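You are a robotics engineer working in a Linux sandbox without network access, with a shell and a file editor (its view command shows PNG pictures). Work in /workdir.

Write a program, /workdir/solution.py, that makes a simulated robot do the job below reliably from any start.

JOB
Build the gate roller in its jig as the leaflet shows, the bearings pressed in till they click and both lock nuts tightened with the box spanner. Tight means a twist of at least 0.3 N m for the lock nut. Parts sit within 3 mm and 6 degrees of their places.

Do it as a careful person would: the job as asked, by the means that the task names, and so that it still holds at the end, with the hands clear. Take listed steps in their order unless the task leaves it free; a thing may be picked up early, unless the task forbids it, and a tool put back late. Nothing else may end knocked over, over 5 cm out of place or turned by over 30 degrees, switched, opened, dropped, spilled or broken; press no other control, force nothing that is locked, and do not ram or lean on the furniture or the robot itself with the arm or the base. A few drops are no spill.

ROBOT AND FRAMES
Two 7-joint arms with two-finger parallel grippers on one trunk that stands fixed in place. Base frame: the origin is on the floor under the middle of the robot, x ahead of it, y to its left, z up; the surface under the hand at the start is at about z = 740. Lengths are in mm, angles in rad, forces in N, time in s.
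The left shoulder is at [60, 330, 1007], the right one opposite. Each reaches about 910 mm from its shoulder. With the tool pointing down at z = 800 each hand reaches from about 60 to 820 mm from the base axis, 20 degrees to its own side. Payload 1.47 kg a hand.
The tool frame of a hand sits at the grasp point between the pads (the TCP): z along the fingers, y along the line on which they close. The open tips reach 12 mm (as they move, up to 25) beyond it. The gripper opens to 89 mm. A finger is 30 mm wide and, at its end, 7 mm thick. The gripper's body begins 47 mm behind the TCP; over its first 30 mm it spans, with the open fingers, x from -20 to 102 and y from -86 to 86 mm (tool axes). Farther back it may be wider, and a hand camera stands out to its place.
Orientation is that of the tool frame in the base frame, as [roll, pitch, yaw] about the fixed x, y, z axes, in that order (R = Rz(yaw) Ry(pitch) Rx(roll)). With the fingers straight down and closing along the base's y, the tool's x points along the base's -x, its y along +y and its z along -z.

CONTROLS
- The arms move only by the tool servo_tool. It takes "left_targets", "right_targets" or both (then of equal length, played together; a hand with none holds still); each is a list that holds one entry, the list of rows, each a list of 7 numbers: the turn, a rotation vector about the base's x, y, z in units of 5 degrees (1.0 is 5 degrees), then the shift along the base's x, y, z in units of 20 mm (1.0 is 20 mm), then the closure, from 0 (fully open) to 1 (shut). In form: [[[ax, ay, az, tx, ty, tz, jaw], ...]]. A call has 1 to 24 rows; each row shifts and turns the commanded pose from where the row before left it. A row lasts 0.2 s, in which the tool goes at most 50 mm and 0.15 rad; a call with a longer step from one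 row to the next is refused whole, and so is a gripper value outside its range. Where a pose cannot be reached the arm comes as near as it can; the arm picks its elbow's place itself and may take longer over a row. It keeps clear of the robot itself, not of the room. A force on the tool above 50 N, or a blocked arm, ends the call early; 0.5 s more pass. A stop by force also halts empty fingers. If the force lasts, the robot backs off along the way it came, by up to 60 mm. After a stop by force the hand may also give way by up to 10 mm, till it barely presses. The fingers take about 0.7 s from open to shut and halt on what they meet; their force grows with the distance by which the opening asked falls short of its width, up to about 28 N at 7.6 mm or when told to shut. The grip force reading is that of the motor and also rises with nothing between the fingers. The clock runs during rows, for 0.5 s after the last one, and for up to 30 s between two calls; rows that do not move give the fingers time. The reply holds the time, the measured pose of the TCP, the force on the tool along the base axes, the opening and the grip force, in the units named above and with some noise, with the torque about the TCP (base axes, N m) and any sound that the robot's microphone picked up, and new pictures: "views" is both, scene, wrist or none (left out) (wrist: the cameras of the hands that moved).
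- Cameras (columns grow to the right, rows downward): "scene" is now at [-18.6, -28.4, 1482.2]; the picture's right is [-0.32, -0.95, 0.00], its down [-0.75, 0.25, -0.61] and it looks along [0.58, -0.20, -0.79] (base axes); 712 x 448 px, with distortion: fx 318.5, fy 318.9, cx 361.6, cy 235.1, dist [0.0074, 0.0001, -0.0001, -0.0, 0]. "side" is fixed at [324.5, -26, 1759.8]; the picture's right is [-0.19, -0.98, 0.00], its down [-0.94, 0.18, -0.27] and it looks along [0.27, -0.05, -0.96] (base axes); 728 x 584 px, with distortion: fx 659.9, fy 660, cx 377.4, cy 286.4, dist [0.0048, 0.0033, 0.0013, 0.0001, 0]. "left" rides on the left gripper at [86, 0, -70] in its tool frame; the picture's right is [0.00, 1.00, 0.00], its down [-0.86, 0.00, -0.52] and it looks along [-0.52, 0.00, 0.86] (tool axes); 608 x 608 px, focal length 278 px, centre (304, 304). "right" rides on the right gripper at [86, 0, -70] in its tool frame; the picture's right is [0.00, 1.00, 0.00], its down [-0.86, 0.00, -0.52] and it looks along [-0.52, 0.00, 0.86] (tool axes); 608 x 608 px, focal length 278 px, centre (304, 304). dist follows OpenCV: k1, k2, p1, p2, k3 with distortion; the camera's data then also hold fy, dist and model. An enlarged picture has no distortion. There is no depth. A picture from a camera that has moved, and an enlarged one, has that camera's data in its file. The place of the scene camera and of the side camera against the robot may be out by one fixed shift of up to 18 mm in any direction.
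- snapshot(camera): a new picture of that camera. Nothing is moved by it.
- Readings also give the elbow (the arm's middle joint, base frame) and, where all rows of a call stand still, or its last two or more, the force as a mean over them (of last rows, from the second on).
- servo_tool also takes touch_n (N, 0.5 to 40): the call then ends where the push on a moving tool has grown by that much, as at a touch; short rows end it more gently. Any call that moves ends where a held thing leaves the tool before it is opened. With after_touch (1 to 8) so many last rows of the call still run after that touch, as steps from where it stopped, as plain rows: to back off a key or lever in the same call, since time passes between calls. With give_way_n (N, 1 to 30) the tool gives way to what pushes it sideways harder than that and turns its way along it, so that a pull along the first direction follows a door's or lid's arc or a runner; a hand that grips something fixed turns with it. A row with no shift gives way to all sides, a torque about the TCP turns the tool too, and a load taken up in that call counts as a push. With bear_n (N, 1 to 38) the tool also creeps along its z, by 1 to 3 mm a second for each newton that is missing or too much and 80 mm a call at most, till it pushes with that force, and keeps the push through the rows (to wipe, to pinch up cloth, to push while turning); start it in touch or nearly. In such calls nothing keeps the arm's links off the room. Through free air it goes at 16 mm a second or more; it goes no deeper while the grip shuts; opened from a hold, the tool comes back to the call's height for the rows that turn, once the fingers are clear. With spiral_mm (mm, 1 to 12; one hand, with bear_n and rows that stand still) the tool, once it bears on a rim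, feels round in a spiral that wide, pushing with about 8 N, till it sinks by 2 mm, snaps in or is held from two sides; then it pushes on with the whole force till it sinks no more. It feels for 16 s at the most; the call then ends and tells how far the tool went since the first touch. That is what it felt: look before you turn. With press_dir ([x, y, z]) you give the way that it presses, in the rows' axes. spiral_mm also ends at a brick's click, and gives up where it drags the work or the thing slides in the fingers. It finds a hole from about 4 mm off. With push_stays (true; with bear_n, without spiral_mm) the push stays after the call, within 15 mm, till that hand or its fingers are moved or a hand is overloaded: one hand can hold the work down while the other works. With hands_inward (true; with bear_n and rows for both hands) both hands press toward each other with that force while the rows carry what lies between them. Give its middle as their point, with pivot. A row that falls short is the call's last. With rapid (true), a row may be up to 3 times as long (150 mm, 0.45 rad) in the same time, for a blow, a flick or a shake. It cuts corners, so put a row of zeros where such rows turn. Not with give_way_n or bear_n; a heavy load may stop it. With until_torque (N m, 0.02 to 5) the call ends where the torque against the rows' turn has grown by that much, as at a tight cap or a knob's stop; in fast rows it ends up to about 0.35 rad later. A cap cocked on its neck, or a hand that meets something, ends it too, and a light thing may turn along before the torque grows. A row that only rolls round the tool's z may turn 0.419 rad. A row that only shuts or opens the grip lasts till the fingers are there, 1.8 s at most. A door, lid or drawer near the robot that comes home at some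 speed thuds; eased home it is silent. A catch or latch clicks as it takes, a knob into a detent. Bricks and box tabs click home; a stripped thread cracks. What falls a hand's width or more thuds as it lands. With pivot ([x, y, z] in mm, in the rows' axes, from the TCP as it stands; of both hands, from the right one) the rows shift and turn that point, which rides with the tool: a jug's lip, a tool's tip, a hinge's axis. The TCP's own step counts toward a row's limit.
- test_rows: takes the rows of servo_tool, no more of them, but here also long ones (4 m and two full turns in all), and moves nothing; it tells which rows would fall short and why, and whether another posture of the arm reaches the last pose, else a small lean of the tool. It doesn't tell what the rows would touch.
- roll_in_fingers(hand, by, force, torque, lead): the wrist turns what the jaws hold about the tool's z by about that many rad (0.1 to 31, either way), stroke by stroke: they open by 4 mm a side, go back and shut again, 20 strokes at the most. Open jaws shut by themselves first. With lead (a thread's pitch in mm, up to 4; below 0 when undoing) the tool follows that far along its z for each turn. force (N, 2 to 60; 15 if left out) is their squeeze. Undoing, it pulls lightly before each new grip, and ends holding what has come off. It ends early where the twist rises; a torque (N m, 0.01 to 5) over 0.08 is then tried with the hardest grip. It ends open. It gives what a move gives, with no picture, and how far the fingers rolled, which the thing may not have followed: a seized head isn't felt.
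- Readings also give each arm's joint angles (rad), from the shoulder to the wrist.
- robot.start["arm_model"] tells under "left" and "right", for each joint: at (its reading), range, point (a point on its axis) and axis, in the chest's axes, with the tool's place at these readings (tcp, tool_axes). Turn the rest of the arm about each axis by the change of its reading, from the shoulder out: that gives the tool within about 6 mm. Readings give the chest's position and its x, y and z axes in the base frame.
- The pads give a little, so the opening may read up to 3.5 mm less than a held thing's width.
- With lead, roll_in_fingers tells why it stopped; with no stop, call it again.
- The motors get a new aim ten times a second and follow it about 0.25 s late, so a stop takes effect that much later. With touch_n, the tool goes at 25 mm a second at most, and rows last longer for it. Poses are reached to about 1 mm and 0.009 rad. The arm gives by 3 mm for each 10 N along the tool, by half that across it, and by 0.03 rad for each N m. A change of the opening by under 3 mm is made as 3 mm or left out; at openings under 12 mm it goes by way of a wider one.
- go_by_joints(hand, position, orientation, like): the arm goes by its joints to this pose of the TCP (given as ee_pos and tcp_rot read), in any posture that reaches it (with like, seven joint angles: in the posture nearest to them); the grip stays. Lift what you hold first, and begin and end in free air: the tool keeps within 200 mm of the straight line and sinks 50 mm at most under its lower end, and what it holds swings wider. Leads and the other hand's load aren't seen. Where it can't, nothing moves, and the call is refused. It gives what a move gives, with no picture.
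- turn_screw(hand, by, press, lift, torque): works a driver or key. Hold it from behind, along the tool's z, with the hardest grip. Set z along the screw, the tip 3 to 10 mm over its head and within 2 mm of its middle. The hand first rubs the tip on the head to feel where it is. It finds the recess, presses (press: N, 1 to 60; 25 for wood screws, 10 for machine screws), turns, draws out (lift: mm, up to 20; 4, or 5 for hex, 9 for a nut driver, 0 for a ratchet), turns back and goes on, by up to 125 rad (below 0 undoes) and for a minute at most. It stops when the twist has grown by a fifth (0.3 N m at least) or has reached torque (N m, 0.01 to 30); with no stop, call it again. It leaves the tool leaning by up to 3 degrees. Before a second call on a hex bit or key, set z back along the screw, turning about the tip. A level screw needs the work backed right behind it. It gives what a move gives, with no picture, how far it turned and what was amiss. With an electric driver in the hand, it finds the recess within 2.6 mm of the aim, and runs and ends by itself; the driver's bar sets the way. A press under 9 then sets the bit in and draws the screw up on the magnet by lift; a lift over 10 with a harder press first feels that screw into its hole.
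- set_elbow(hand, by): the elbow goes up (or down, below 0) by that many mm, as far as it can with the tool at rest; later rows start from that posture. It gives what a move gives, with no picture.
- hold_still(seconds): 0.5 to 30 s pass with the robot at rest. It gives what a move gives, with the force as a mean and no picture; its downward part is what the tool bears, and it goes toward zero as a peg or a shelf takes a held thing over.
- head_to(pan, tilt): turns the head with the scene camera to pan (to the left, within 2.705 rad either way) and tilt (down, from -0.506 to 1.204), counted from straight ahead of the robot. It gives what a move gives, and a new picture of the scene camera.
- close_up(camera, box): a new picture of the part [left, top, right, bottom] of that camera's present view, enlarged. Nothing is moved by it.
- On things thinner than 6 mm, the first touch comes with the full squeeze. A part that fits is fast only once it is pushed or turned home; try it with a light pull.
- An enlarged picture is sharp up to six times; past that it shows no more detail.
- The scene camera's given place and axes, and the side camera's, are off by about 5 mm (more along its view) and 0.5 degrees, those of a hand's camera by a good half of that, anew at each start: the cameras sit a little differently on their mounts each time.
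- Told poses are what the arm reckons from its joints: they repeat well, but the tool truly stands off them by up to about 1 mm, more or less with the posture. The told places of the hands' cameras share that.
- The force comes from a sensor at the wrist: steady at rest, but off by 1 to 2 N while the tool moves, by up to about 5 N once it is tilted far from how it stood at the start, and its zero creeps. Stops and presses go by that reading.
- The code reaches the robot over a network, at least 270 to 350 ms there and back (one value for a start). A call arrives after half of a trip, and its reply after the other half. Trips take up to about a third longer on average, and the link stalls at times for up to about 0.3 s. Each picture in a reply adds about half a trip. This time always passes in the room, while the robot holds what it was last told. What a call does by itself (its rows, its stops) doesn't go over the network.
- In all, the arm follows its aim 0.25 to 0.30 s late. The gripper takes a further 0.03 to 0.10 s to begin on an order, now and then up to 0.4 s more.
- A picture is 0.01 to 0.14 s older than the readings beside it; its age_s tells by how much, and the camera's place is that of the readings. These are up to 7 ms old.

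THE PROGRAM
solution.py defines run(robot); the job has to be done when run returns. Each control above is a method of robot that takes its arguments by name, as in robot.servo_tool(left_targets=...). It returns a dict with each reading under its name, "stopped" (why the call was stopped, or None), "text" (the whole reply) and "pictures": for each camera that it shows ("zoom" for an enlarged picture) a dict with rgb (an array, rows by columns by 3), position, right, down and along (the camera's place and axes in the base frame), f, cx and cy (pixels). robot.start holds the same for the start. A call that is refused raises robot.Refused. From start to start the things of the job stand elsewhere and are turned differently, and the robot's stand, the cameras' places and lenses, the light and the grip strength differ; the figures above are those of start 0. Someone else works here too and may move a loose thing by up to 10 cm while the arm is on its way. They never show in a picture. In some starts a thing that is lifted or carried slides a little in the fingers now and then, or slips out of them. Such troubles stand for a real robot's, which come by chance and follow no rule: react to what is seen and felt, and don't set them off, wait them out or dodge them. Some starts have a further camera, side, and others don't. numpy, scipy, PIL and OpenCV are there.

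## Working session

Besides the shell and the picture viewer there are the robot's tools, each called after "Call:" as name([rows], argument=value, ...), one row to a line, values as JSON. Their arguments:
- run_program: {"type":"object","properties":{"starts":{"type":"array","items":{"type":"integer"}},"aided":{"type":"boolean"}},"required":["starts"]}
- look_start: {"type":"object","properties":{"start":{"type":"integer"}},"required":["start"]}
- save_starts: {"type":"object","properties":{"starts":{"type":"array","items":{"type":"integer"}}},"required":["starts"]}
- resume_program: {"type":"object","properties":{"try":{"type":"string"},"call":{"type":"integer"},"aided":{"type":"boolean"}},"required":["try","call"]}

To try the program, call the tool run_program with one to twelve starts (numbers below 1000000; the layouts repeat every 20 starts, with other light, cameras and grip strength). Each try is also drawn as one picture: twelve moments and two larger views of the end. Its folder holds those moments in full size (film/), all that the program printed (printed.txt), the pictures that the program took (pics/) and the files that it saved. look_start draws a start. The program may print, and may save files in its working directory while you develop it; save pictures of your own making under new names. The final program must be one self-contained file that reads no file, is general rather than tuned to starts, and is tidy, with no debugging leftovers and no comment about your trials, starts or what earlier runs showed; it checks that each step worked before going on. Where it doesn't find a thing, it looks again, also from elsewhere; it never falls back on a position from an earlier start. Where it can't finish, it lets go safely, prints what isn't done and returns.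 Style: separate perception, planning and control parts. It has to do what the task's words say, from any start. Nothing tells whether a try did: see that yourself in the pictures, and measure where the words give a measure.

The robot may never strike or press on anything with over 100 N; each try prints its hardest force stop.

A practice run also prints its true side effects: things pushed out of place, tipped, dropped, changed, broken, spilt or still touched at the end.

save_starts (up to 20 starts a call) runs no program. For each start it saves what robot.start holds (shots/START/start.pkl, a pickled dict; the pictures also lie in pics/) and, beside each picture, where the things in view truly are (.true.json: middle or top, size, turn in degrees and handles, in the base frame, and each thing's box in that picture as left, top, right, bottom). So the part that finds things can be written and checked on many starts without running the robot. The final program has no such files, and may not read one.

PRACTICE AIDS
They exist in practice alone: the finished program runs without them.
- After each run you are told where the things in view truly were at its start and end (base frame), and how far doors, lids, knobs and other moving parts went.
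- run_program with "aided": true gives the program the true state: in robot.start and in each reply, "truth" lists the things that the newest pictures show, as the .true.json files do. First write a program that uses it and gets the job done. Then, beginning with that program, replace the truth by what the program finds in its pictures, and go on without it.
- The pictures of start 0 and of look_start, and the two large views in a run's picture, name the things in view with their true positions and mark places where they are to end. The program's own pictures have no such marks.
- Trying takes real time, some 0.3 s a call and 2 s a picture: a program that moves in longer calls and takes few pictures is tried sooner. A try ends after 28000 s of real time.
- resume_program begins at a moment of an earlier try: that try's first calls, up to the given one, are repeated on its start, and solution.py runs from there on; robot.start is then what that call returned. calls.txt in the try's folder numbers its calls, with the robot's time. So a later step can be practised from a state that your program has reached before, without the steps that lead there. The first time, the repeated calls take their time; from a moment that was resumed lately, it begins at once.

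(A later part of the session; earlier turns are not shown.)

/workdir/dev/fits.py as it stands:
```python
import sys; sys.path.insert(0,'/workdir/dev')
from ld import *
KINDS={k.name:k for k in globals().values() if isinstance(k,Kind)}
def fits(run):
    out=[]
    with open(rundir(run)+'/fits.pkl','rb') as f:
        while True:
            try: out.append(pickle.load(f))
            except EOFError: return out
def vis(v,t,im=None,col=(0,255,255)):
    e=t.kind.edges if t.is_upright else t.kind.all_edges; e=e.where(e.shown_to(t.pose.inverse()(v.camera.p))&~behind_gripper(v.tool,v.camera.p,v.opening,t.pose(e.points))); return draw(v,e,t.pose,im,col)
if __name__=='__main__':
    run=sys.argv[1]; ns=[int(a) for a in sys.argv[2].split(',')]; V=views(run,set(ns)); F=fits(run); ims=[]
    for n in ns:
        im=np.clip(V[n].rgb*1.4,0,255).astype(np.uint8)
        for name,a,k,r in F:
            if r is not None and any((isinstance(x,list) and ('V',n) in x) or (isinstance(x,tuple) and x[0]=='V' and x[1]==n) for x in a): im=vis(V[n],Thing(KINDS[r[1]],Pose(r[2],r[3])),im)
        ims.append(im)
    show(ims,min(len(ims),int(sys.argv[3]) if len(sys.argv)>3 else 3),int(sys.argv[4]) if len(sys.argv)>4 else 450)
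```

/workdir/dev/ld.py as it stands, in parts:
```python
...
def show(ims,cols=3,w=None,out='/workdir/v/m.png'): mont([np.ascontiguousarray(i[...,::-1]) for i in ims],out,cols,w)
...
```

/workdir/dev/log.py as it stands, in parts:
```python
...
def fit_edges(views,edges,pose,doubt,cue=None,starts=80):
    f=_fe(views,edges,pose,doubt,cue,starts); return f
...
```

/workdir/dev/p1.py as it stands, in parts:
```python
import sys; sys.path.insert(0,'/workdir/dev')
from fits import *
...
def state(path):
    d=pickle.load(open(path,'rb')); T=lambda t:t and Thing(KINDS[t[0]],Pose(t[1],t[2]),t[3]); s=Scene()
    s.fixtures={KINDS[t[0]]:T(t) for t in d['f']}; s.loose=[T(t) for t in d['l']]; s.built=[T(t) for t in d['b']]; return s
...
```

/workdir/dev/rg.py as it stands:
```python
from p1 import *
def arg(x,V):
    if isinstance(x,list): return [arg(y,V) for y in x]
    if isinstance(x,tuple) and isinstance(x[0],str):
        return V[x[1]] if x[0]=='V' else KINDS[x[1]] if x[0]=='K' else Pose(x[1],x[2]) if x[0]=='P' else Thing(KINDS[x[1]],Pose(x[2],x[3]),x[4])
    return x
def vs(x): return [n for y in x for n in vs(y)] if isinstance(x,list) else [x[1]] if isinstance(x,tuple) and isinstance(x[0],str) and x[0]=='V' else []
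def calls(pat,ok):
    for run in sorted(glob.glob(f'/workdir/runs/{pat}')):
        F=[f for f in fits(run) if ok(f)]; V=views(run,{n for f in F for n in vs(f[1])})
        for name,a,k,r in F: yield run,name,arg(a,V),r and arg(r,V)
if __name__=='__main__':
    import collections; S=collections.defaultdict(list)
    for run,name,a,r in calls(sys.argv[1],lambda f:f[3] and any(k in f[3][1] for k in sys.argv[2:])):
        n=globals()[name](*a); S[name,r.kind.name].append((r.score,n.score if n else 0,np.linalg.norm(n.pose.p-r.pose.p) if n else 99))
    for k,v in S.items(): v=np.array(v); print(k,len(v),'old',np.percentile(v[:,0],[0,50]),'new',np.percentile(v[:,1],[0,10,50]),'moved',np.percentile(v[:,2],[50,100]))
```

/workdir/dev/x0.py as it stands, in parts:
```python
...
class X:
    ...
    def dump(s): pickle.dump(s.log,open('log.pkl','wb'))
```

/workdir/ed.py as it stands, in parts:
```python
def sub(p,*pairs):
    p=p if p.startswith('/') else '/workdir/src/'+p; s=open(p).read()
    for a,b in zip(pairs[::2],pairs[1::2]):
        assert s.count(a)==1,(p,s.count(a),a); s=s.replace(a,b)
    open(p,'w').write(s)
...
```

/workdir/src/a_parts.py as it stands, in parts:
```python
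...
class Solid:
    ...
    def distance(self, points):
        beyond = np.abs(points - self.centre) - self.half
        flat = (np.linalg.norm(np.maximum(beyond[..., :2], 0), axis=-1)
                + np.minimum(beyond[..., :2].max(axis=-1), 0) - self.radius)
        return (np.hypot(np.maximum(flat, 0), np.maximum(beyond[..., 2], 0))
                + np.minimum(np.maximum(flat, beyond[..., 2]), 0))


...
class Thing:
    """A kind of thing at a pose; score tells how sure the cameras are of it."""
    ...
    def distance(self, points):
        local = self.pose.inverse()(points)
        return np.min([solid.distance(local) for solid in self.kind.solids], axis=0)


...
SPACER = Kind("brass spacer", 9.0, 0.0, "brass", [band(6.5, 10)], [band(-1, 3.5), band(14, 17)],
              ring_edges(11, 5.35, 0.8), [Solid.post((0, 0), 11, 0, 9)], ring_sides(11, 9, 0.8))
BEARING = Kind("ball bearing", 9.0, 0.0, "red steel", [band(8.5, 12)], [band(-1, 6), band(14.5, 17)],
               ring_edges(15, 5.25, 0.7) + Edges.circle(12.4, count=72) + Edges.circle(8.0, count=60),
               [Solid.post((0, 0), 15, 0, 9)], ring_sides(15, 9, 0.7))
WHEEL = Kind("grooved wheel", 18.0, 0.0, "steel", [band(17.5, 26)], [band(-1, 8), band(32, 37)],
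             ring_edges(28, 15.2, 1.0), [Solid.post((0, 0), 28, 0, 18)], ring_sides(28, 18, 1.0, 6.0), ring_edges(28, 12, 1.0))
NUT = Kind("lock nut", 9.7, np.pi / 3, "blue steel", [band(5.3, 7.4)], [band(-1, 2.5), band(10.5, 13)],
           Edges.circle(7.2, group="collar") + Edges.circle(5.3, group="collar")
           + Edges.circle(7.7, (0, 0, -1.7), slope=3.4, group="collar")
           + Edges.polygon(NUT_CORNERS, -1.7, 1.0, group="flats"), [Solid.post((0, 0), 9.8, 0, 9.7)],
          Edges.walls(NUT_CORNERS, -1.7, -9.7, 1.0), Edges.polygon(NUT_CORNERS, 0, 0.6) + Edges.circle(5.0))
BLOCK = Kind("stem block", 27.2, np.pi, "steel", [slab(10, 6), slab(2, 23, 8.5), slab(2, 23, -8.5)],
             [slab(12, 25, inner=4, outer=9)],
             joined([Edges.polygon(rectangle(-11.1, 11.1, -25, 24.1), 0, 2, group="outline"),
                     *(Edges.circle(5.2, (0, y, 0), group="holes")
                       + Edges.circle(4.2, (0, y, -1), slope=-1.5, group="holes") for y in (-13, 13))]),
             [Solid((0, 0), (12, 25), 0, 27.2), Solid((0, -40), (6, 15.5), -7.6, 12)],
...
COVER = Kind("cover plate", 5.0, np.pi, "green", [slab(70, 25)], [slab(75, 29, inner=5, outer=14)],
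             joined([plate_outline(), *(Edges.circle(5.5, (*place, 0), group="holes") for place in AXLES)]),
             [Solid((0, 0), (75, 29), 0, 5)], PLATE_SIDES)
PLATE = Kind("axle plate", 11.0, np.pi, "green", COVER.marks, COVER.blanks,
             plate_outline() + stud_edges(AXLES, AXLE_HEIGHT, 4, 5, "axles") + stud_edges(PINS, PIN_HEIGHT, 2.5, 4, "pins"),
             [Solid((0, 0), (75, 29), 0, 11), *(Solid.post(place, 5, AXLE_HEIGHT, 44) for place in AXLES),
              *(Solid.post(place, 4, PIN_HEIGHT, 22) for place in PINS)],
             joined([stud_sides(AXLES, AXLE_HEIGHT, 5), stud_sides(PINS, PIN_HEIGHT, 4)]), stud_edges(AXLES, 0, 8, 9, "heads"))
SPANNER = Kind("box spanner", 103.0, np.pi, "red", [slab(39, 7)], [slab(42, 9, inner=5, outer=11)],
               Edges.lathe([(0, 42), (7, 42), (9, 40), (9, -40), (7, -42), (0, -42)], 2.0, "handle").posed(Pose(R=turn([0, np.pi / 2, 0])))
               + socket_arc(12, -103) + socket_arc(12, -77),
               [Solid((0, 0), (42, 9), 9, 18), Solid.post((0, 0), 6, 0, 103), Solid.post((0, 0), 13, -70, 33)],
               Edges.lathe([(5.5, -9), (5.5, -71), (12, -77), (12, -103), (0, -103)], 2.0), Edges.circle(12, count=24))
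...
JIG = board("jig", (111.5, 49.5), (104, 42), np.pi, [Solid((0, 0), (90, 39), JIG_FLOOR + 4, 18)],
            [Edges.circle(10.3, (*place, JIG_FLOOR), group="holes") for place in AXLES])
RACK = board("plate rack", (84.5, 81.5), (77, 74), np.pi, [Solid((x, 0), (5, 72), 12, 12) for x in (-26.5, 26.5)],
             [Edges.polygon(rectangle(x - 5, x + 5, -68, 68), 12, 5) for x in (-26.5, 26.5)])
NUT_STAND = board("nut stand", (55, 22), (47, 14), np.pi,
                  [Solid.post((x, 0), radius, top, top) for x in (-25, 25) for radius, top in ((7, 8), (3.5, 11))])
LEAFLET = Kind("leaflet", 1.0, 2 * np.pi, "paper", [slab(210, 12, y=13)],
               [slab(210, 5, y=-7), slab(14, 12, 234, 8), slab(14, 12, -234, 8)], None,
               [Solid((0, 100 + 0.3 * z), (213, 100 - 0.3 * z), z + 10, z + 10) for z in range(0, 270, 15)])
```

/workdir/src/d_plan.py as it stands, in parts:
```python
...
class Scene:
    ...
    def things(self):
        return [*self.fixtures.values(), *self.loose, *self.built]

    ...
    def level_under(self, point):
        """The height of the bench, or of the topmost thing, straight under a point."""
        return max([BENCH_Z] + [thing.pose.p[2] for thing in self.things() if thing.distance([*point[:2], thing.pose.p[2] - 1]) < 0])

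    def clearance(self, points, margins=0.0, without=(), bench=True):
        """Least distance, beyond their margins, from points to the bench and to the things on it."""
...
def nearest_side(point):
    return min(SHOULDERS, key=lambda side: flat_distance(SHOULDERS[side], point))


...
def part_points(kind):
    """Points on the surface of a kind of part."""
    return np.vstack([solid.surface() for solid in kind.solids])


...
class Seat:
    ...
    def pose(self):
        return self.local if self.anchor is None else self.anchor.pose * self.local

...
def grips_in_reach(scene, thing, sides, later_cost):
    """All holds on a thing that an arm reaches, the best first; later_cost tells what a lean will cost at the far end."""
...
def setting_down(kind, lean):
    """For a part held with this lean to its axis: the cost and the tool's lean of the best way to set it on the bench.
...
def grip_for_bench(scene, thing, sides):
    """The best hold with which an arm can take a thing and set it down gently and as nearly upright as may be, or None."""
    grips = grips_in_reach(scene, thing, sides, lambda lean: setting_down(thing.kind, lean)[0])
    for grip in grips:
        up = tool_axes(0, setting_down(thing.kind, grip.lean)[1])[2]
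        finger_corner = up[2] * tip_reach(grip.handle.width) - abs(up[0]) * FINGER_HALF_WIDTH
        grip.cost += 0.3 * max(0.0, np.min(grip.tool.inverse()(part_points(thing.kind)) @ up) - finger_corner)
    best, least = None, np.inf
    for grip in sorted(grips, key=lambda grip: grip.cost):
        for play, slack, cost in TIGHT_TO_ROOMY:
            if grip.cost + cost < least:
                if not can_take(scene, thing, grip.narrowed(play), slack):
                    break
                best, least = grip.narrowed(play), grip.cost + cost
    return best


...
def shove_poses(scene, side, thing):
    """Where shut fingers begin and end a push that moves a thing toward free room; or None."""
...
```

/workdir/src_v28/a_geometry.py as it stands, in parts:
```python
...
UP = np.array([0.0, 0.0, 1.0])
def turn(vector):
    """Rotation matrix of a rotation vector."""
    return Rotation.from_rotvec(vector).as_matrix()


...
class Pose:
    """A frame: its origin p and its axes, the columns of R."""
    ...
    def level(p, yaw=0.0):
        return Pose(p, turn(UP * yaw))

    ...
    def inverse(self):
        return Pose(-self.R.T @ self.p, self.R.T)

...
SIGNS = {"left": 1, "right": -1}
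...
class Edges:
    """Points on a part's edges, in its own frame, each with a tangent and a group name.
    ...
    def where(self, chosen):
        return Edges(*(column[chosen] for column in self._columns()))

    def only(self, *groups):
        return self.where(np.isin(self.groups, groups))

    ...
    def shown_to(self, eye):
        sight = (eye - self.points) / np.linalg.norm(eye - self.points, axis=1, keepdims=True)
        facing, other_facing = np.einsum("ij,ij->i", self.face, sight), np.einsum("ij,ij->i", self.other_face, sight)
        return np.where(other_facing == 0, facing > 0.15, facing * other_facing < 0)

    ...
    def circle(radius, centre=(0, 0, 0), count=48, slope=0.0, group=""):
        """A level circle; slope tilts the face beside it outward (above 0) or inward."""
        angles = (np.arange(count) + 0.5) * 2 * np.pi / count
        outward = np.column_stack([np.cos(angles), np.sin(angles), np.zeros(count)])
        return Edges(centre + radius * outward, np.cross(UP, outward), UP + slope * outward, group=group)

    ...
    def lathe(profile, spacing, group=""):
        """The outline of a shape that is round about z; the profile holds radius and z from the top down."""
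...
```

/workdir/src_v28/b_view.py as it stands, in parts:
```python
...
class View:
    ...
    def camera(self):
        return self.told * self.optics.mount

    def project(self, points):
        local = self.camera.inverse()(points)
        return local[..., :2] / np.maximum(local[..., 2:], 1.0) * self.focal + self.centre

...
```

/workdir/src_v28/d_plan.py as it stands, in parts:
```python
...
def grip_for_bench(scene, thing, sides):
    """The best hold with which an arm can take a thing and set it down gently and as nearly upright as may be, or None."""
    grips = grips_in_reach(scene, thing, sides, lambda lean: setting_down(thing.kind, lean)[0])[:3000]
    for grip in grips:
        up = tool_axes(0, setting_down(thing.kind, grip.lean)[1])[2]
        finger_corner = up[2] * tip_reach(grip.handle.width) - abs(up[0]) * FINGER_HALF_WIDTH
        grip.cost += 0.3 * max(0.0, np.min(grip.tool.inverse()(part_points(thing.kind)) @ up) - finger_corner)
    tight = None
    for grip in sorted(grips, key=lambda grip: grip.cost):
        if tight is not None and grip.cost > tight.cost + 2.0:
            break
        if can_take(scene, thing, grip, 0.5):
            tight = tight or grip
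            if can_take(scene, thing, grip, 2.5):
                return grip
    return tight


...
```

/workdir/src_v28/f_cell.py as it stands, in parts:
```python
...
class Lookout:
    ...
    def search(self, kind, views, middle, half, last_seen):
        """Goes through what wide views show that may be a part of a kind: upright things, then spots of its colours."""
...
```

```bash
cd /workdir && cat > /tmp/e.py <<'EOF'
import sys; sys.path.insert(0,'/workdir')
from ed import *
sub('d_plan.py','lean)[0])[:3000]','lean)[0])')
EOF
python3 /tmp/e.py; cd dev; cat > p4.py <<'EOF'
from p1 import *
import collections
from multiprocessing import Pool
run='/workdir/runs/030_start232'
STAGE={SPACER:(16,15,10,9),WHEEL:(14,13),BEARING:(12,11),BLOCK:(8,),NUT:(6,5)}
def case(i):
    g=np.random.default_rng(i); kind=[SPACER,SPACER,WHEEL,BEARING,BLOCK,NUT,NUT][i%7]
    st=g.choice(STAGE[kind]); s=state(f'{run}/state_{st}.pkl'); s.loose=[t for t in s.loose if t.kind in (COVER,PLATE,SPANNER)]
    while True:
        fx=s.fixtures[[JIG,JIG,JIG,JIG,RACK,NUT_STAND][g.integers(6)]]; half=fx.kind.solids[0].half[:2]+kind.radius+4
        loc=g.uniform(-half,half); xy=fx.pose([*loc,0]); att=g.choice([0,0,np.pi/2,np.pi*(not kind.is_reversible)])
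        R=turn(UP*g.uniform(0,7))@turn([att,0,0] if kind is NUT else [0,att,0]); P=Pose(R=R)(part_points(kind)); z=s.level_under(xy)
        for t in s.things():
            for so in t.kind.solids:
                top=t.pose.p[2]+so.centre[2]+so.half[2]
                if t.kind is not LEAFLET and so.distance(t.pose.inverse()([*xy[:2],top-1]))<0 and so.half[0]+so.radius>8: z=max(z,top)
        c=R@kind.solids[0].centre; t=Thing(kind,Pose([xy[0]-c[0],xy[1]-c[1],z-P[:,2].min()],R))
        if s.clearance(t.pose(part_points(kind))+UP*.6)>=0.3: break
    s.loose.append(t); return s,t,(kind.name,int(st),fx.kind.name,loc.round(),round(z),round(att,1))
def one(i):
    s,t,d=case(i); t0=time.time(); sides=sorted(SIGNS,key=lambda x:x!=nearest_side(t.pose.p)); g=grip_for_bench(s,t,sides)
    r=('G' if g.opening-g.handle.width>5.1 else 'n') if g else 's' if shove_poses(s,sides[0],t) else '-'
    return i,r,round(time.time()-t0,1),d
if __name__=='__main__':
    ids=range(int(sys.argv[1])) if len(sys.argv)==2 else [int(a) for a in sys.argv[1:]]
    R=Pool(2).map(one,ids,1); print(collections.Counter(r[1] for r in R),'time',np.percentile([r[2] for r in R],[50,90,100]))
    for r in R:
        if r[1] in 's-': print(*r)
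EOF
OMP_NUM_THREADS=1 timeout 570 python3 p4.py 210
```

```text
Counter({'G': 204, 'n': 4, '-': 2}) time [ 1.    3.21 27.1 ]
39 - 0.1 ('stem block', 8, 'nut stand', array([  9., -60.]), 740, np.float64(1.6))
85 - 27.1 ('brass spacer', 10, 'jig', array([-7., -5.]), 771, np.float64(1.6))
```

```bash
cd /workdir/dev; cat > b5.py <<'EOF'
from p4 import *
s,t,d=case(39); print(t,d,t.pose.R, [ (k.name,f.pose) for k,f in s.fixtures.items()])
G=grips_in_reach(s,t,['right','left'],lambda lean:setting_down(t.kind,lean)[0]); print(len(G),collections.Counter((g.side,g.handle.width) for g in G))
P=t.pose(part_points(t.kind)); print(P.min(0),P.max(0))
EOF
python3 b5.py; grep -n "def look_pose" -A14 ../src/d_plan.py | tail -7
```

```text
<stem block [ 820.09 -154.24  752.  ] y122.9 t90.0 s1.00> ('stem block', 8, 'nut stand', array([  9., -60.]), 740, np.float64(1.6)) [[-0.   -0.84 -0.54]
 [ 0.   -0.54  0.84]
 [-1.    0.    0.  ]] [('leaflet', <[892.  60. 741.] y-91.9 t0.0>), ('jig', <[629.67  49.68 751.99] y-90.0 t0.0>), ('plate rack', <[714.8  289.71 752.14] y90.0 t0.0>), ('nut stand', <[ 767.9  -174.74  751.49] y90.0 t0.0>), ('spanner stand', <[600.16 439.8  751.71] y180.0 t0.0>)]
0 Counter()
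[ 799.1  -190.66  740.  ] [ 877.34 -130.49  764.  ]
175-    for back, higher, lean in sorted(itertools.product((-90, -50, -10, 30, 70, 120), (0, 25, 50, 80), np.arange(6) * 0.15), key=cost):
176-        axes = tool_axes(outward, lean)
177-        pose = Pose(point + turn(UP * outward) @ [-back - offset[0], offset[1], height + higher] - axes @ HAND_CAMERA.p, axes)
178-        if (stretch(side, pose) < MOST_STRETCH - 10 and may_lean(side, pose) and flat_distance(pose.p, SHOULDERS[side]) > 220
179-                and scene.clearance(pose(gripper_points(round(FULL_OPENING), 0.0)[0])) > 14):
180-            return pose
181-    return None
```

```bash
cd /workdir; grep -B22 -A6 "SETBACK the spanner does not go" runs/030_start229/log.txt | cut -c1-230; for d in runs/030_*; do echo $d $(grep -c "] spiral" $d/log.txt) $(grep "pressed" $d/log.txt | awk '{print $4}') $(grep -B6 "DONE tighten" $d/log.txt | grep -E "twist|DONE" | grep -B1 DONE | grep twist | awk '{print $4}'); done
```

```text
[c507 v111] nut <lock nut [593.84 -44.3  817.58] y31.1 t0.7 s0.96>
[c509 v112] in hand 0.65 [ 0.12 -0.12 12.86] [ 0.11 -0.08  0.8 ] [-0.06  0.    0.  ] 17.6
[c515 v112] slide [ 0.41 -0.53  0.37] 12.0 [-1.2 -1.1  0.4]
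[c520 v112] twist 0.1 <[593.4 -42.9 921. ] y174.9 t5.9> 17.6 [-1.5 -1.4  1.8]
[c521 v112] twist 0.09 <[593.2 -42.6 921. ] y172.4 t6.0> 17.6 [-1.1 -2.6  1.4]
[c522 v112] twist 0.1 <[593.4 -42.5 921. ] y170.0 t6.1> 17.6 [-1.4 -2.7  1.7]
[c532 v113] nut <lock nut [593.87 -44.21 816.72] y25.1 t0.8 s0.96>
[c534 v114] in hand 0.7 [ 0.35 -0.05 12.52] [ 0.23  0.07 -0.34] [-0.03  0.01  0.  ] 17.6
[c540 v114] slide [-0.12 -0.25  0.35] 12.0 [-1.1  0.6  2.2]
[c546 v114] twist 0.11 <[593.  -42.4 920.7] y176.4 t8.4> 17.6 [-0.3 -1.6  4.6]
[c547 v114] twist 0.1 <[593.  -42.4 920.7] y174.0 t8.4> 17.6 [-0.3 -1.8  4.8]
[c548 v114] twist 0.1 <[592.9 -42.4 920.7] y171.4 t8.3> 17.6 [-0.2 -1.3  4.9]
[c553 v115] nut <lock nut [593.58 -43.93 815.01] y26.5 t0.7 s0.86>
[c555 v116] in hand 0.51 [ 2.98  0.74 13.55] [2.63 0.79 1.03] [-0.04 -0.   -0.  ] 17.6
[c558 v116]   > servo_tool {'touch_n': 6} stopped in row 8 (left hand): the force on the tool changed by as much as was asked  <[596.1 -45.5 935.3] y116.6 t9.9> [-1.1 -1.1  1.8] [ 0.21 -0.19 -0.04] 17.6
[c558 v116] slide [ 0.02 -0.06 14.08] 12.0 [-1.1 -1.1  1.8]
[c559 v116]   > servo_tool {'touch_n': 9} stopped in row 9 (left hand): the force on the tool changed by as much as was asked  <[596.2 -44.5 935.3] y116.6 t10.1> [-1.2 -0.8  2.5] [ 0.28 -0.19 -0.04] 17.6
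[c559 v116] slide [ 0.12  0.94 14.08] 12.0 [-1.2 -0.8  2.5]
[c560 v116]   > servo_tool {'bear_n': 8, 'spiral_mm': 3, 'press_dir': [0, 0, -1]} stopped in row 3 (left hand): it sank and bears again, or is held from two sides {'the left tool went since the first touch': [1.0, 4.9, -8.7]} <[59
[c560 v116] spiral [1.12 6.04 5.18] [-1.  -1.6  2.2]
[c561 v116] slide [-0.6  -2.2   5.08] 12.0 [-3.4 -3.2  7. ]
[c562 v116] slide [-0.2  -2.    5.08] 12.0 [-4.6 -3.9 12.7]
[c562 v116] SETBACK the spanner does not go over the nut
[c563 v116] aside <[397.19 -49.22 856.58] y-47.8 t10.0> <box spanner [ 2.98  0.74 13.55] y-0.1 t170.0 s1.00>
[c566 v116]   > servo_tool {'touch_n': 5} stopped in row 8 (left hand): the force on the tool changed by as much as was asked  <[397.4 -49.5 863.2] y-48.2 t10.0> [-1.6 -1.1  1.9] [ 0.17 -0.17 -0.05] 17.6
[c566 v116] set [ 0.21 -0.28  6.62]
[c574 v118] inspect <box spanner [400.2  -50.27 849.61] y-48.4 t0.1 s1.00> <box spanner [401.38 -41.95 843.47] y131.6 t0.1 s0.90>
[c577 v119] hover 0.65 [-0.65  0.12 -0.  ]
[c579 v119] down [-0.02 -0.48  0.43]
runs/030_start229 1 True True 0.83 0.5
runs/030_start231 0 True True
runs/030_start232 0 True True 0.89 0.5
runs/030_start233 0 True True 0.79 0.57
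runs/030_start234 0 True True 0.86 0.5
runs/030_start235 0 True True 0.5 0.51
runs/030_start236 2 True True 0.51 0.51
runs/030_start237 1 True True 0.5 0.53
runs/030_start238 2 True True 0.72 0.52
runs/030_start239 1 True True 0.78 0.5
runs/030_start240 3 True True 0.8 0.5
runs/030_start245 0 True True 0.51 0.6
```

```bash
cd /workdir; python3 - <<'EOF'
import glob,re
for f in sorted(glob.glob('runs/02[89]_*/log.txt')+glob.glob('runs/030_*/log.txt')):
    L=open(f).read().split('\n'); T=[]; sp=[]
    for i,l in enumerate(L):
        if '] twist' in l and '] twist' not in L[i+1]: T.append(re.search(r' t(\d+\.\d)>',l)[1])
        if '] spiral' in l: sp.append((next((m.split('DONE')[1][-14:] for m in L[i:] if 'DONE' in m),''),l.split('spiral')[1].split(']')[0]))
    print(f[5:17],' '.join(T),sp if '030_' in f else '')
EOF
```

```text
028_start210  
028_start216 0.8 1.3 2.2 2.6 3.7 3.1 3.3 
028_start217 0.3 0.8 1.0 1.9 2.6 2.2 
028_start218 1.3 1.4 1.0 1.1 1.6 2.7 
028_start219 1.2 1.6 1.4 
028_start222 0.1 1.0 1.6 1.8 2.2 2.8 
028_start223 0.1 0.2 0.7 0.7 2.1 2.3 2.7 
028_start224 3.9 3.8 4.0 9.2 9.3 10.1 
028_start225 0.4 1.2 1.8 2.5 3.0 
028_start226 0.7 2.6 2.5 3.3 3.3 
028_start227 0.6 1.5 1.9 2.6 2.6 3.4 
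028_start228 0.5 1.3 1.5 1.0 0.4 0.9 
029_start230 1.5 0.7 0.2 0.3 0.6 0.6 0.4 
029_start250 0.5 1.5 1.8 1.9 
029_start270 0.5 0.6 0.5 0.4 0.6 0.6 
030_start229 0.9 1.2 2.8 6.1 8.3 0.1 [('econd lock nut', ' [1.12 6.04 5.18')]
030_start231  []
030_start232 0.2 0.6 0.2 1.4 1.6 1.6 []
030_start233 0.7 0.7 0.6 0.7 0.5 []
030_start234 0.5 1.0 1.6 5.7 []
030_start235 1.0 0.9 1.1 1.4 []
030_start236 0.6 0.6 1.9 1.9 3.4 5.4 [('first lock nut', ' [ 1.93  0.72 -1.24'), ('econd lock nut', ' [1.13 4.63 0.15')]
030_start237 1.0 1.4 0.9 0.9 0.9 [('econd lock nut', ' [-0.33  3.96  0.32')]
030_start238 0.6 0.4 0.8 4.6 [('the stem block', ' [-1.53 -0.37  0.9 '), ('n the lock nut', ' [ 1.51 -0.15 -0.37')]
030_start239 0.5 2.2 2.7 2.5 2.6 [('first lock nut', ' [ 1.45  1.73 -1.3 ')]
030_start240 0.3 1.4 2.0 0.9 1.3 1.7 [('e brass spacer', ' [-0.85  0.08  0.1 '), ('first lock nut', ' [-3.27  0.62  0.21'), ('econd lock nut', ' [-2.7   4.35  0.62')]
030_start245 0.6 0.3 1.4 1.8 1.8 2.3 []
```

```bash
cd /workdir; for s in 236 237 239 240 238; do echo == $s; grep -v "  > servo" runs/030_start$s/log.txt | grep -B4 -A1 "] spiral" | cut -c1-130; done
```

```text
== 236
[c495 v106] nut <lock nut [593.85  94.11 816.17] y37.9 t0.4 s0.95>
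[c497 v107] in hand 0.66 [-0.21  0.02  7.93] [-0.01 -0.01 -0.  ] [0. 0. 0.] 17.6
[c503 v107] slide [0.73 0.02 9.36] 12.0 [0.4 0.2 0.5]
[c504 v107] slide [-0.17  1.02  8.16] 12.0 [-0.7  0.4 -1.2]
[c505 v107] spiral [ 1.93  0.72 -1.24] [-3.4  1.3  8.3]
[c505 v107] slide [ 0.    0.   -1.24] 12.0 [-3.4  1.3  8.3]
--
[c559 v112] nut <lock nut [593.46   3.69 817.06] y28.5 t0.5 s0.95>
[c561 v113] in hand 0.69 [-0.07  0.03  6.05] [0.04 0.04 0.  ] [ 0.01  0.01 -0.  ] 17.6
[c567 v113] slide [-0.17  0.73  9.45] 12.0 [-0.9  0.7 -0.5]
[c568 v113] slide [ 0.53 -0.07 10.15] 12.0 [ 0.3  0.1 -0.1]
[c569 v113] spiral [1.13 4.63 0.15] [0.1 0.2 0.2]
[c570 v113] slide [ 0.4  -1.6   0.45] 12.0 [ 1.4 -2.4 -0.3]
== 237
[c556 v111] nut <lock nut [593.93  53.97 815.42] y32.8 t0.6 s0.97>
[c558 v112] in hand 0.69 [-0.05  0.02  7.57] [0.02 0.01 0.01] [-0.  0. -0.] 17.6
[c564 v112] slide [-0.53 -0.94  8.42] 12.0 [-0.5  0.2  0.2]
[c565 v112] slide [ 0.67 -0.34  8.62] 12.0 [ 0.  -0.1  0.5]
[c566 v112] spiral [-0.33  3.96  0.32] [-0.3 -0.1  0.9]
[c567 v112] slide [ 0.   -1.1   0.22] 12.0 [ 1.1 -2.   0.4]
== 239
[c491 v110] nut <lock nut [594.94 146.15 817.71] y35.0 t0.5 s0.94>
[c493 v111] in hand 0.6 [0.09 0.05 6.46] [ 0.37  0.67 -0.66] [ 0.01  0.01 -0.  ] 17.7
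[c495 v111] slide [ 0.15 -0.37 11.3 ] 12.0 [ 0.2  0.5 -0.4]
[c496 v111] slide [-0.05 -0.57 11.3 ] 12.0 [0.4 0.5 0.3]
[c497 v111] spiral [ 1.45  1.73 -1.3 ] [-2.4  0.3  6.3]
[c497 v111] slide [ 0.   0.  -1.3] 12.0 [-2.4  0.3  6.3]
== 240
[c308 v76] aim 0.92 [ 0.05 -0.19  0.  ]
[c310 v77] in hand 0.83 [-0.96  0.05 17.03] [-0.91  0.12 -0.21] [-0.   -0.01 -0.  ] 20.3
[c316 v77] slide [-0.15 -0.32 23.7 ] 26.0 [-0.1 -0.8 -0.8]
[c317 v77] slide [-0.05  1.28 24.9 ] 26.0 [ 0.2 -0.7 -0.5]
[c318 v77] spiral [-0.85  0.08  0.1 ] [ 0.  -0.9  0.4]
[c319 v77] slide [ 0.3 -0.1  0.1] 26.0 [-0.7 -1.1  3. ]
--
[c530 v123] nut <lock nut [644.51  44.8  816.69] y34.7 t0.5 s0.96>
[c532 v124] in hand 0.68 [-0.17  0.09  8.13] [ 0.06  0.05 -0.08] [ 0.  0. -0.] 17.7
[c538 v124] slide [ 0.83  0.42 10.31] 12.0 [-0.6  0.6 -0.1]
[c539 v124] slide [-0.37 -0.88 10.31] 12.0 [ 0.1  0.8 -0.1]
[c540 v124] spiral [-3.27  0.62  0.21] [-0.4  0.9 -0.2]
[c541 v124] slide [0.8  0.8  0.51] 12.0 [ 0.7  1.5 -0.9]
--
[c586 v130] nut <lock nut [644.47 -44.74 817.32] y40.2 t0.2 s0.92>
[c588 v131] in hand 0.62 [-0.8   0.15  6.92] [ 0.17  0.57 -0.9 ] [-0.    0.01 -0.  ] 17.7
[c590 v131] slide [ 0.3   0.45 11.52] 12.0 [ 0.5 -0.2  0.1]
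[c591 v131] slide [ 0.2   0.45 11.52] 12.0 [0.9 0.3 0.5]
[c592 v131] spiral [-2.7   4.35  0.62] [ 0.5 -0.6 -0.3]
[c593 v131] slide [ 0.6  -2.2   0.32] 12.0 [ 1.  -2.8  0. ]
== 238
[c304 v67] aim 0.92 [ 1.22 -1.26 -0.  ]
[c306 v68] in hand 0.86 [ 2.27 -0.06 17.19] [-0.86  0.4  -0.33] [ 0.    0.01 -0.  ] 24.0
[c312 v68] slide [-0.33  0.23 20.4 ] 22.2 [-0.4 -0.4 -2.6]
[c313 v68] slide [-0.33 -0.17 20.1 ] 22.2 [-1.2 -0.4 -2. ]
[c314 v68] spiral [-1.53 -0.37  0.9 ] [-0.7  3.3  6.1]
[c315 v68] slide [-0.4  0.1  0.9] 22.2 [-0.3 -0.3 -1.5]
--
[c446 v97] aim 0.91 [-0.96  1.42  0.  ]
[c448 v98] in hand 0.81 [-0.71 -0.02 14.99] [ 0.16  0.12 -0.97] [-0. -0. -0.] 16.8
[c454 v98] slide [-0.59  0.95  2.23] 2.2 [-0.6  0.6  2. ]
[c455 v98] slide [-0.49  1.05  2.23] 2.2 [-1.4 -0.3  6.6]
[c456 v98] spiral [ 1.51 -0.15 -0.37] [ 0.2 -0.5 -0.3]
[c457 v98] slide [ 0.2   0.1  -0.37] 2.2 [-1.2 -1.2  3. ]
```

```bash
cd /workdir; python3 dev/fits.py runs/030_start240 124,131 2 800
```

```text
(no output)
```

View /workdir/v/m.png

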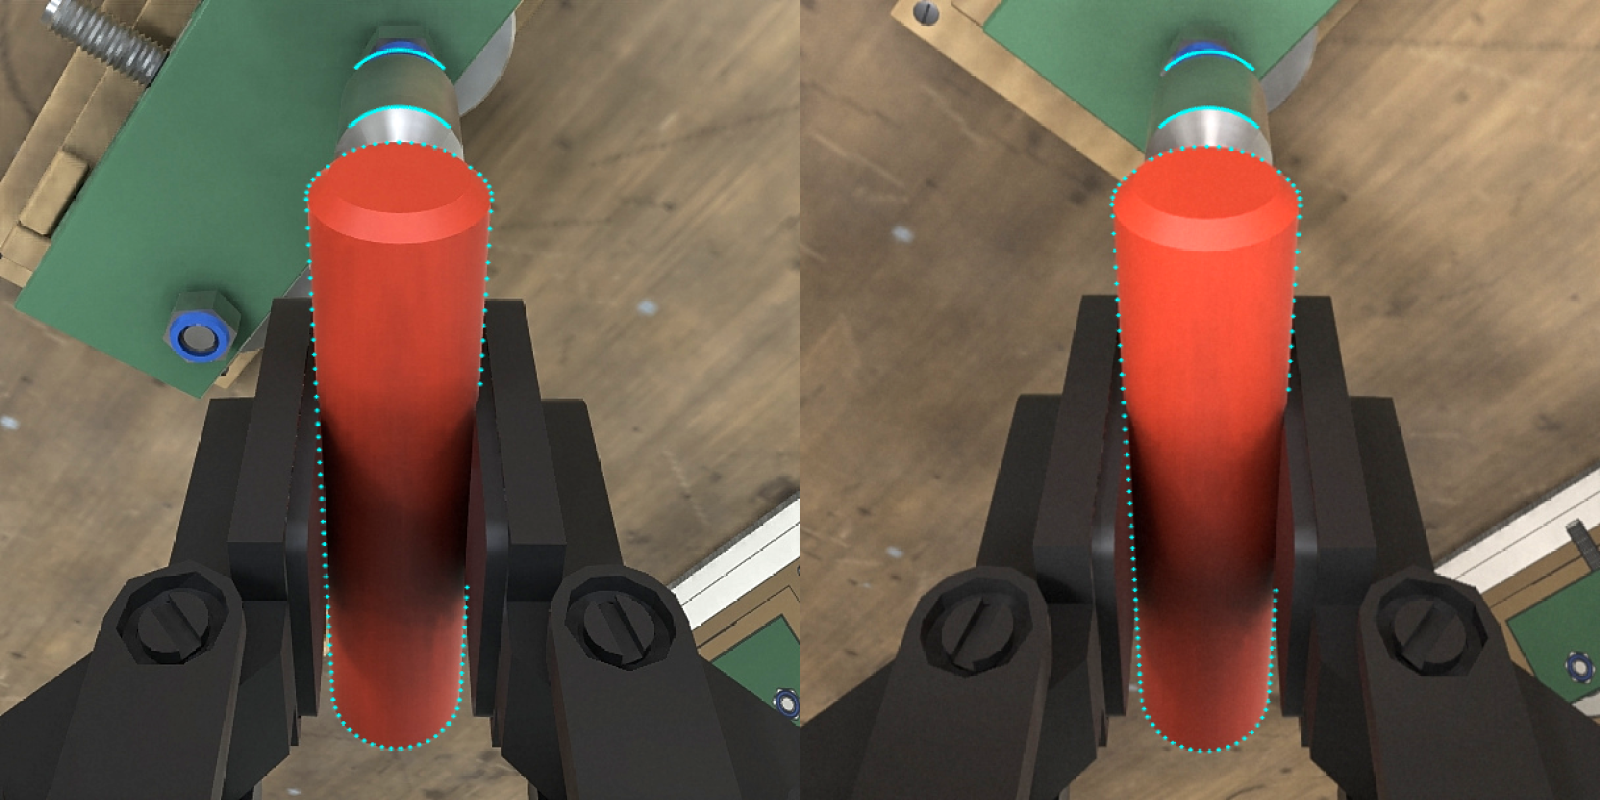

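```bash
cd /workdir/dev && cat > b6.py <<'EOF'
from rg import *
C=[(run,a,r) for run,name,a,r in calls('030_*',lambda f:f[3] and 'spanner' in f[3][1] and f[0]=='follow')]
pickle.dump([(run,a[1][0].n) for run,a,r in C],open('/tmp/c.pkl','wb'))
ims=[]
want={('240',124),('240',131),('236',113),('237',112),('229',116),('239',111),('236',107),('229',114)}
for run,a,r in C:
    v=a[1][0]
    if (run[-3:],v.n) in want:
        im=np.clip(v.rgb*1.5,0,255).astype(np.uint8); c=v.project(r.pose([10,0,-88])).astype(int); x0,y0=c[0]-70,max(0,c[1]-55)
        im=cv2.resize(im[y0:y0+130,x0:x0+140],None,fx=4,fy=4,interpolation=cv2.INTER_CUBIC)
        e=SPANNER.edges.only('socket')+Edges.lathe([(12,-77),(12,-103)],1.5); e=e.where(e.shown_to(r.pose.inverse()(v.camera.p)))
        for p in v.project(r.pose(e.points))[::2]: cv2.circle(im,tuple(np.round(((p-[x0,y0]+.5)*4-.5)*16).astype(int).tolist()),24,(0,255,255),-1,cv2.LINE_AA,4)
        ims.append(im); print(run[-3:],v.n)
show(ims,4,450)
EOF
python3 b6.py
```

```text
229 114
229 116
236 107
236 113
237 112
239 111
240 124
240 131
```

View /workdir/v/m.png

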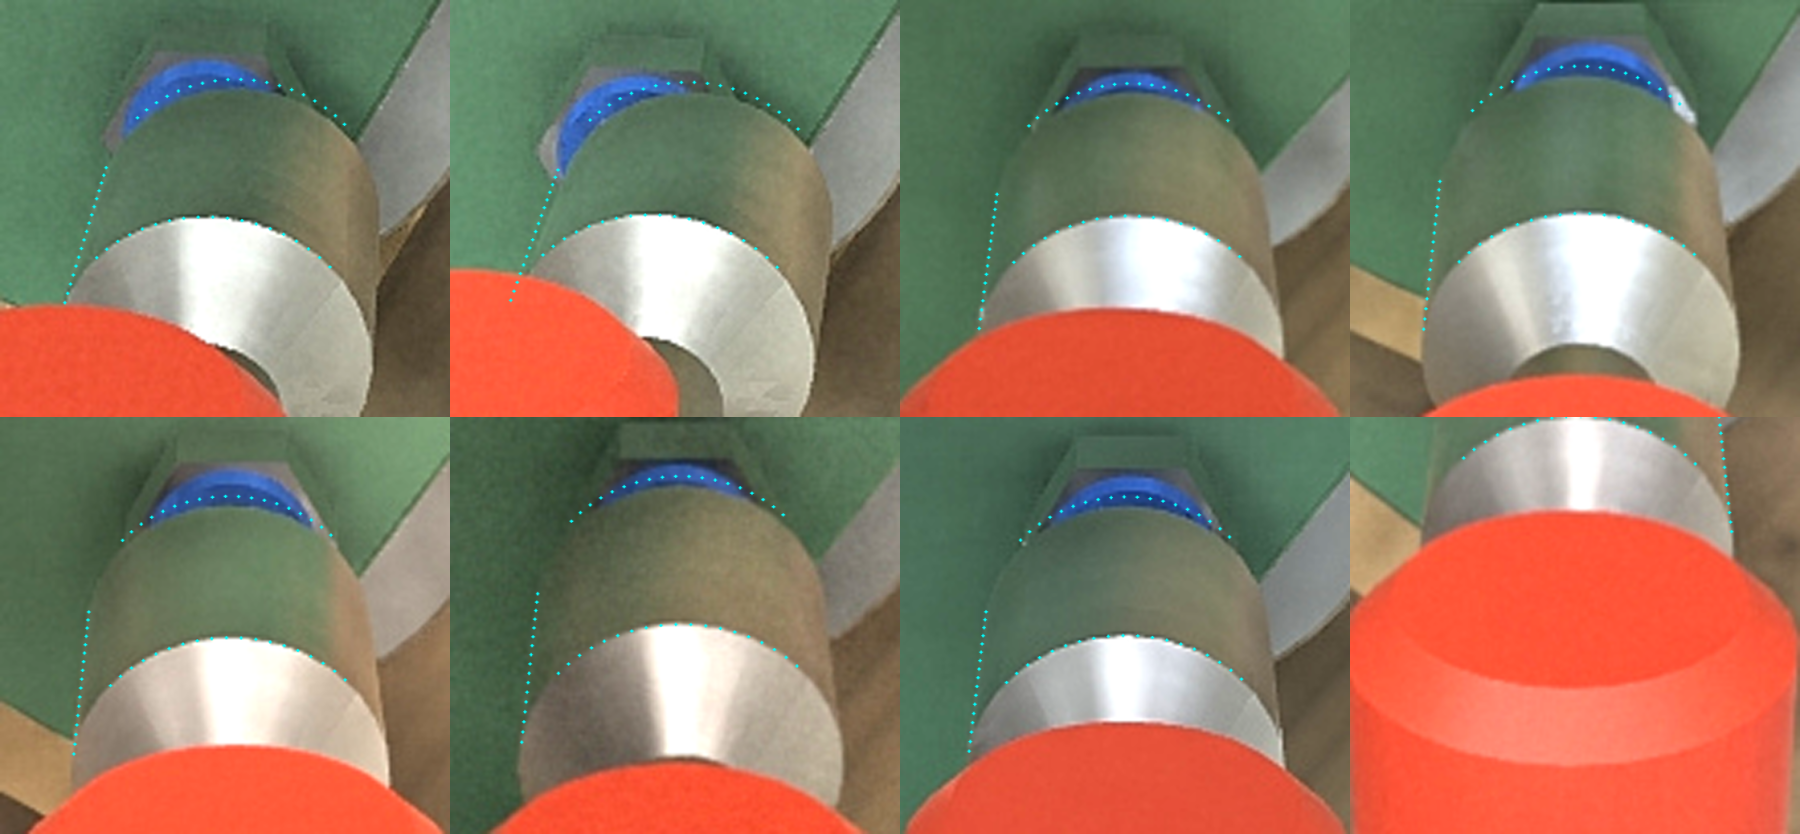

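```bash
cd /workdir/dev && cat > b7.py <<'EOF'
from rg import *
C=[(name,a,r) for run,name,a,r in calls('030_*',lambda f:f[3] and 'spanner' in f[3][1] and f[0] in('realign','measure'))]
Rs=np.arange(10,13.1,.1); Zs=np.arange(-108,-68,.25); A=np.linspace(0,2*np.pi,120); U=np.c_[np.cos(A),np.sin(A),0*A]
H={'realign':np.zeros((len(Rs),len(Zs))),'measure':np.zeros((len(Rs),len(Zs)))}; N={'realign':0,'measure':0}; ims=[]
for name,a,r in C:
    for v in (a[1] if name=='measure' else [a[1]]):
        pose=Pose.level([*r.pose.p[:2],r.pose.p[2]],r.pose.yaw)
        if name=='realign': pose=fit_edges([v],SPANNER.edges.only('handle'),pose,(1,1,0,0,0,.01)).pose
        eye=pose.inverse()(v.camera.p); m=(U@eye)>0.25*np.hypot(*eye[:2]); N[name]+=1
        if N[name]<4: print(name,eye,r.pose.p); 
        if N[name]<3: ims.append(np.clip(v.rgb*1.4,0,255).astype(np.uint8))
        for i,R in enumerate(Rs):
            def S(d):
                P=pose((R+d)*U[m][None]+Zs[:,None,None]*UP); return cv2.remap(v.tones,v.project(P).astype(np.float32),None,cv2.INTER_LINEAR)
            g=np.linalg.norm(S(.25)-S(-.25),axis=2); H[name][i]+=np.sqrt(g).mean(1)
for k,h in H.items():
    h/=N[k]
    for lo,hi in((-108,-92),(-88,-73)):
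        mm=(Zs>lo)&(Zs<hi); print(k,[(round(float(R),1),float(Zs[mm][h[i,mm].argmax()]),round(float(h[i,mm].max()),3)) for i,R in enumerate(Rs) if i%3==0])
show(ims,4,450)
EOF
python3 b7.py
```

```text
measure [ 15.96 -49.25 157.18] [550.49 390.5  856.35]
measure [  2.52  50.46 158.47] [550.49 390.5  856.35]
realign [ 82.35  -1.13 101.28] [550.32 390.49 856.35]
measure [-53.02  -1.07 171.8 ] [401.38 -41.95 843.47]
realign [-84.71  -1.68 108.24] [400.73 -41.83 843.47]
realign [82.54 -2.72 99.81] [399.36  51.09 844.04]
realign [(10.0, -92.25, 0.226), (10.3, -92.25, 0.225), (10.6, -107.75, 0.243), (10.9, -107.25, 0.259), (11.2, -106.5, 0.27), (11.5, -105.5, 0.286), (11.8, -104.5, 0.301), (12.1, -103.25, 0.309), (12.4, -102.25, 0.308), (12.7, -101.25, 0.291), (13.0, -100.25, 0.277)]
realign [(10.0, -87.75, 0.168), (10.3, -87.75, 0.187), (10.6, -87.75, 0.206), (10.9, -87.75, 0.221), (11.2, -87.75, 0.231), (11.5, -87.75, 0.235), (11.8, -87.25, 0.238), (12.1, -86.5, 0.242), (12.4, -85.75, 0.246), (12.7, -85.0, 0.248), (13.0, -84.0, 0.251)]
measure [(10.0, -93.75, 0.249), (10.3, -92.25, 0.255), (10.6, -92.25, 0.248), (10.9, -92.25, 0.235), (11.2, -98.25, 0.231), (11.5, -107.75, 0.255), (11.8, -105.75, 0.273), (12.1, -102.75, 0.29), (12.4, -99.75, 0.288), (12.7, -97.0, 0.264), (13.0, -94.75, 0.24)]
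measure [(10.0, -87.75, 0.159), (10.3, -87.75, 0.19), (10.6, -87.75, 0.243), (10.9, -87.75, 0.278), (11.2, -85.75, 0.295), (11.5, -83.75, 0.317), (11.8, -81.25, 0.349), (12.1, -79.0, 0.382), (12.4, -76.5, 0.393), (12.7, -74.25, 0.367), (13.0, -73.25, 0.318)]
```

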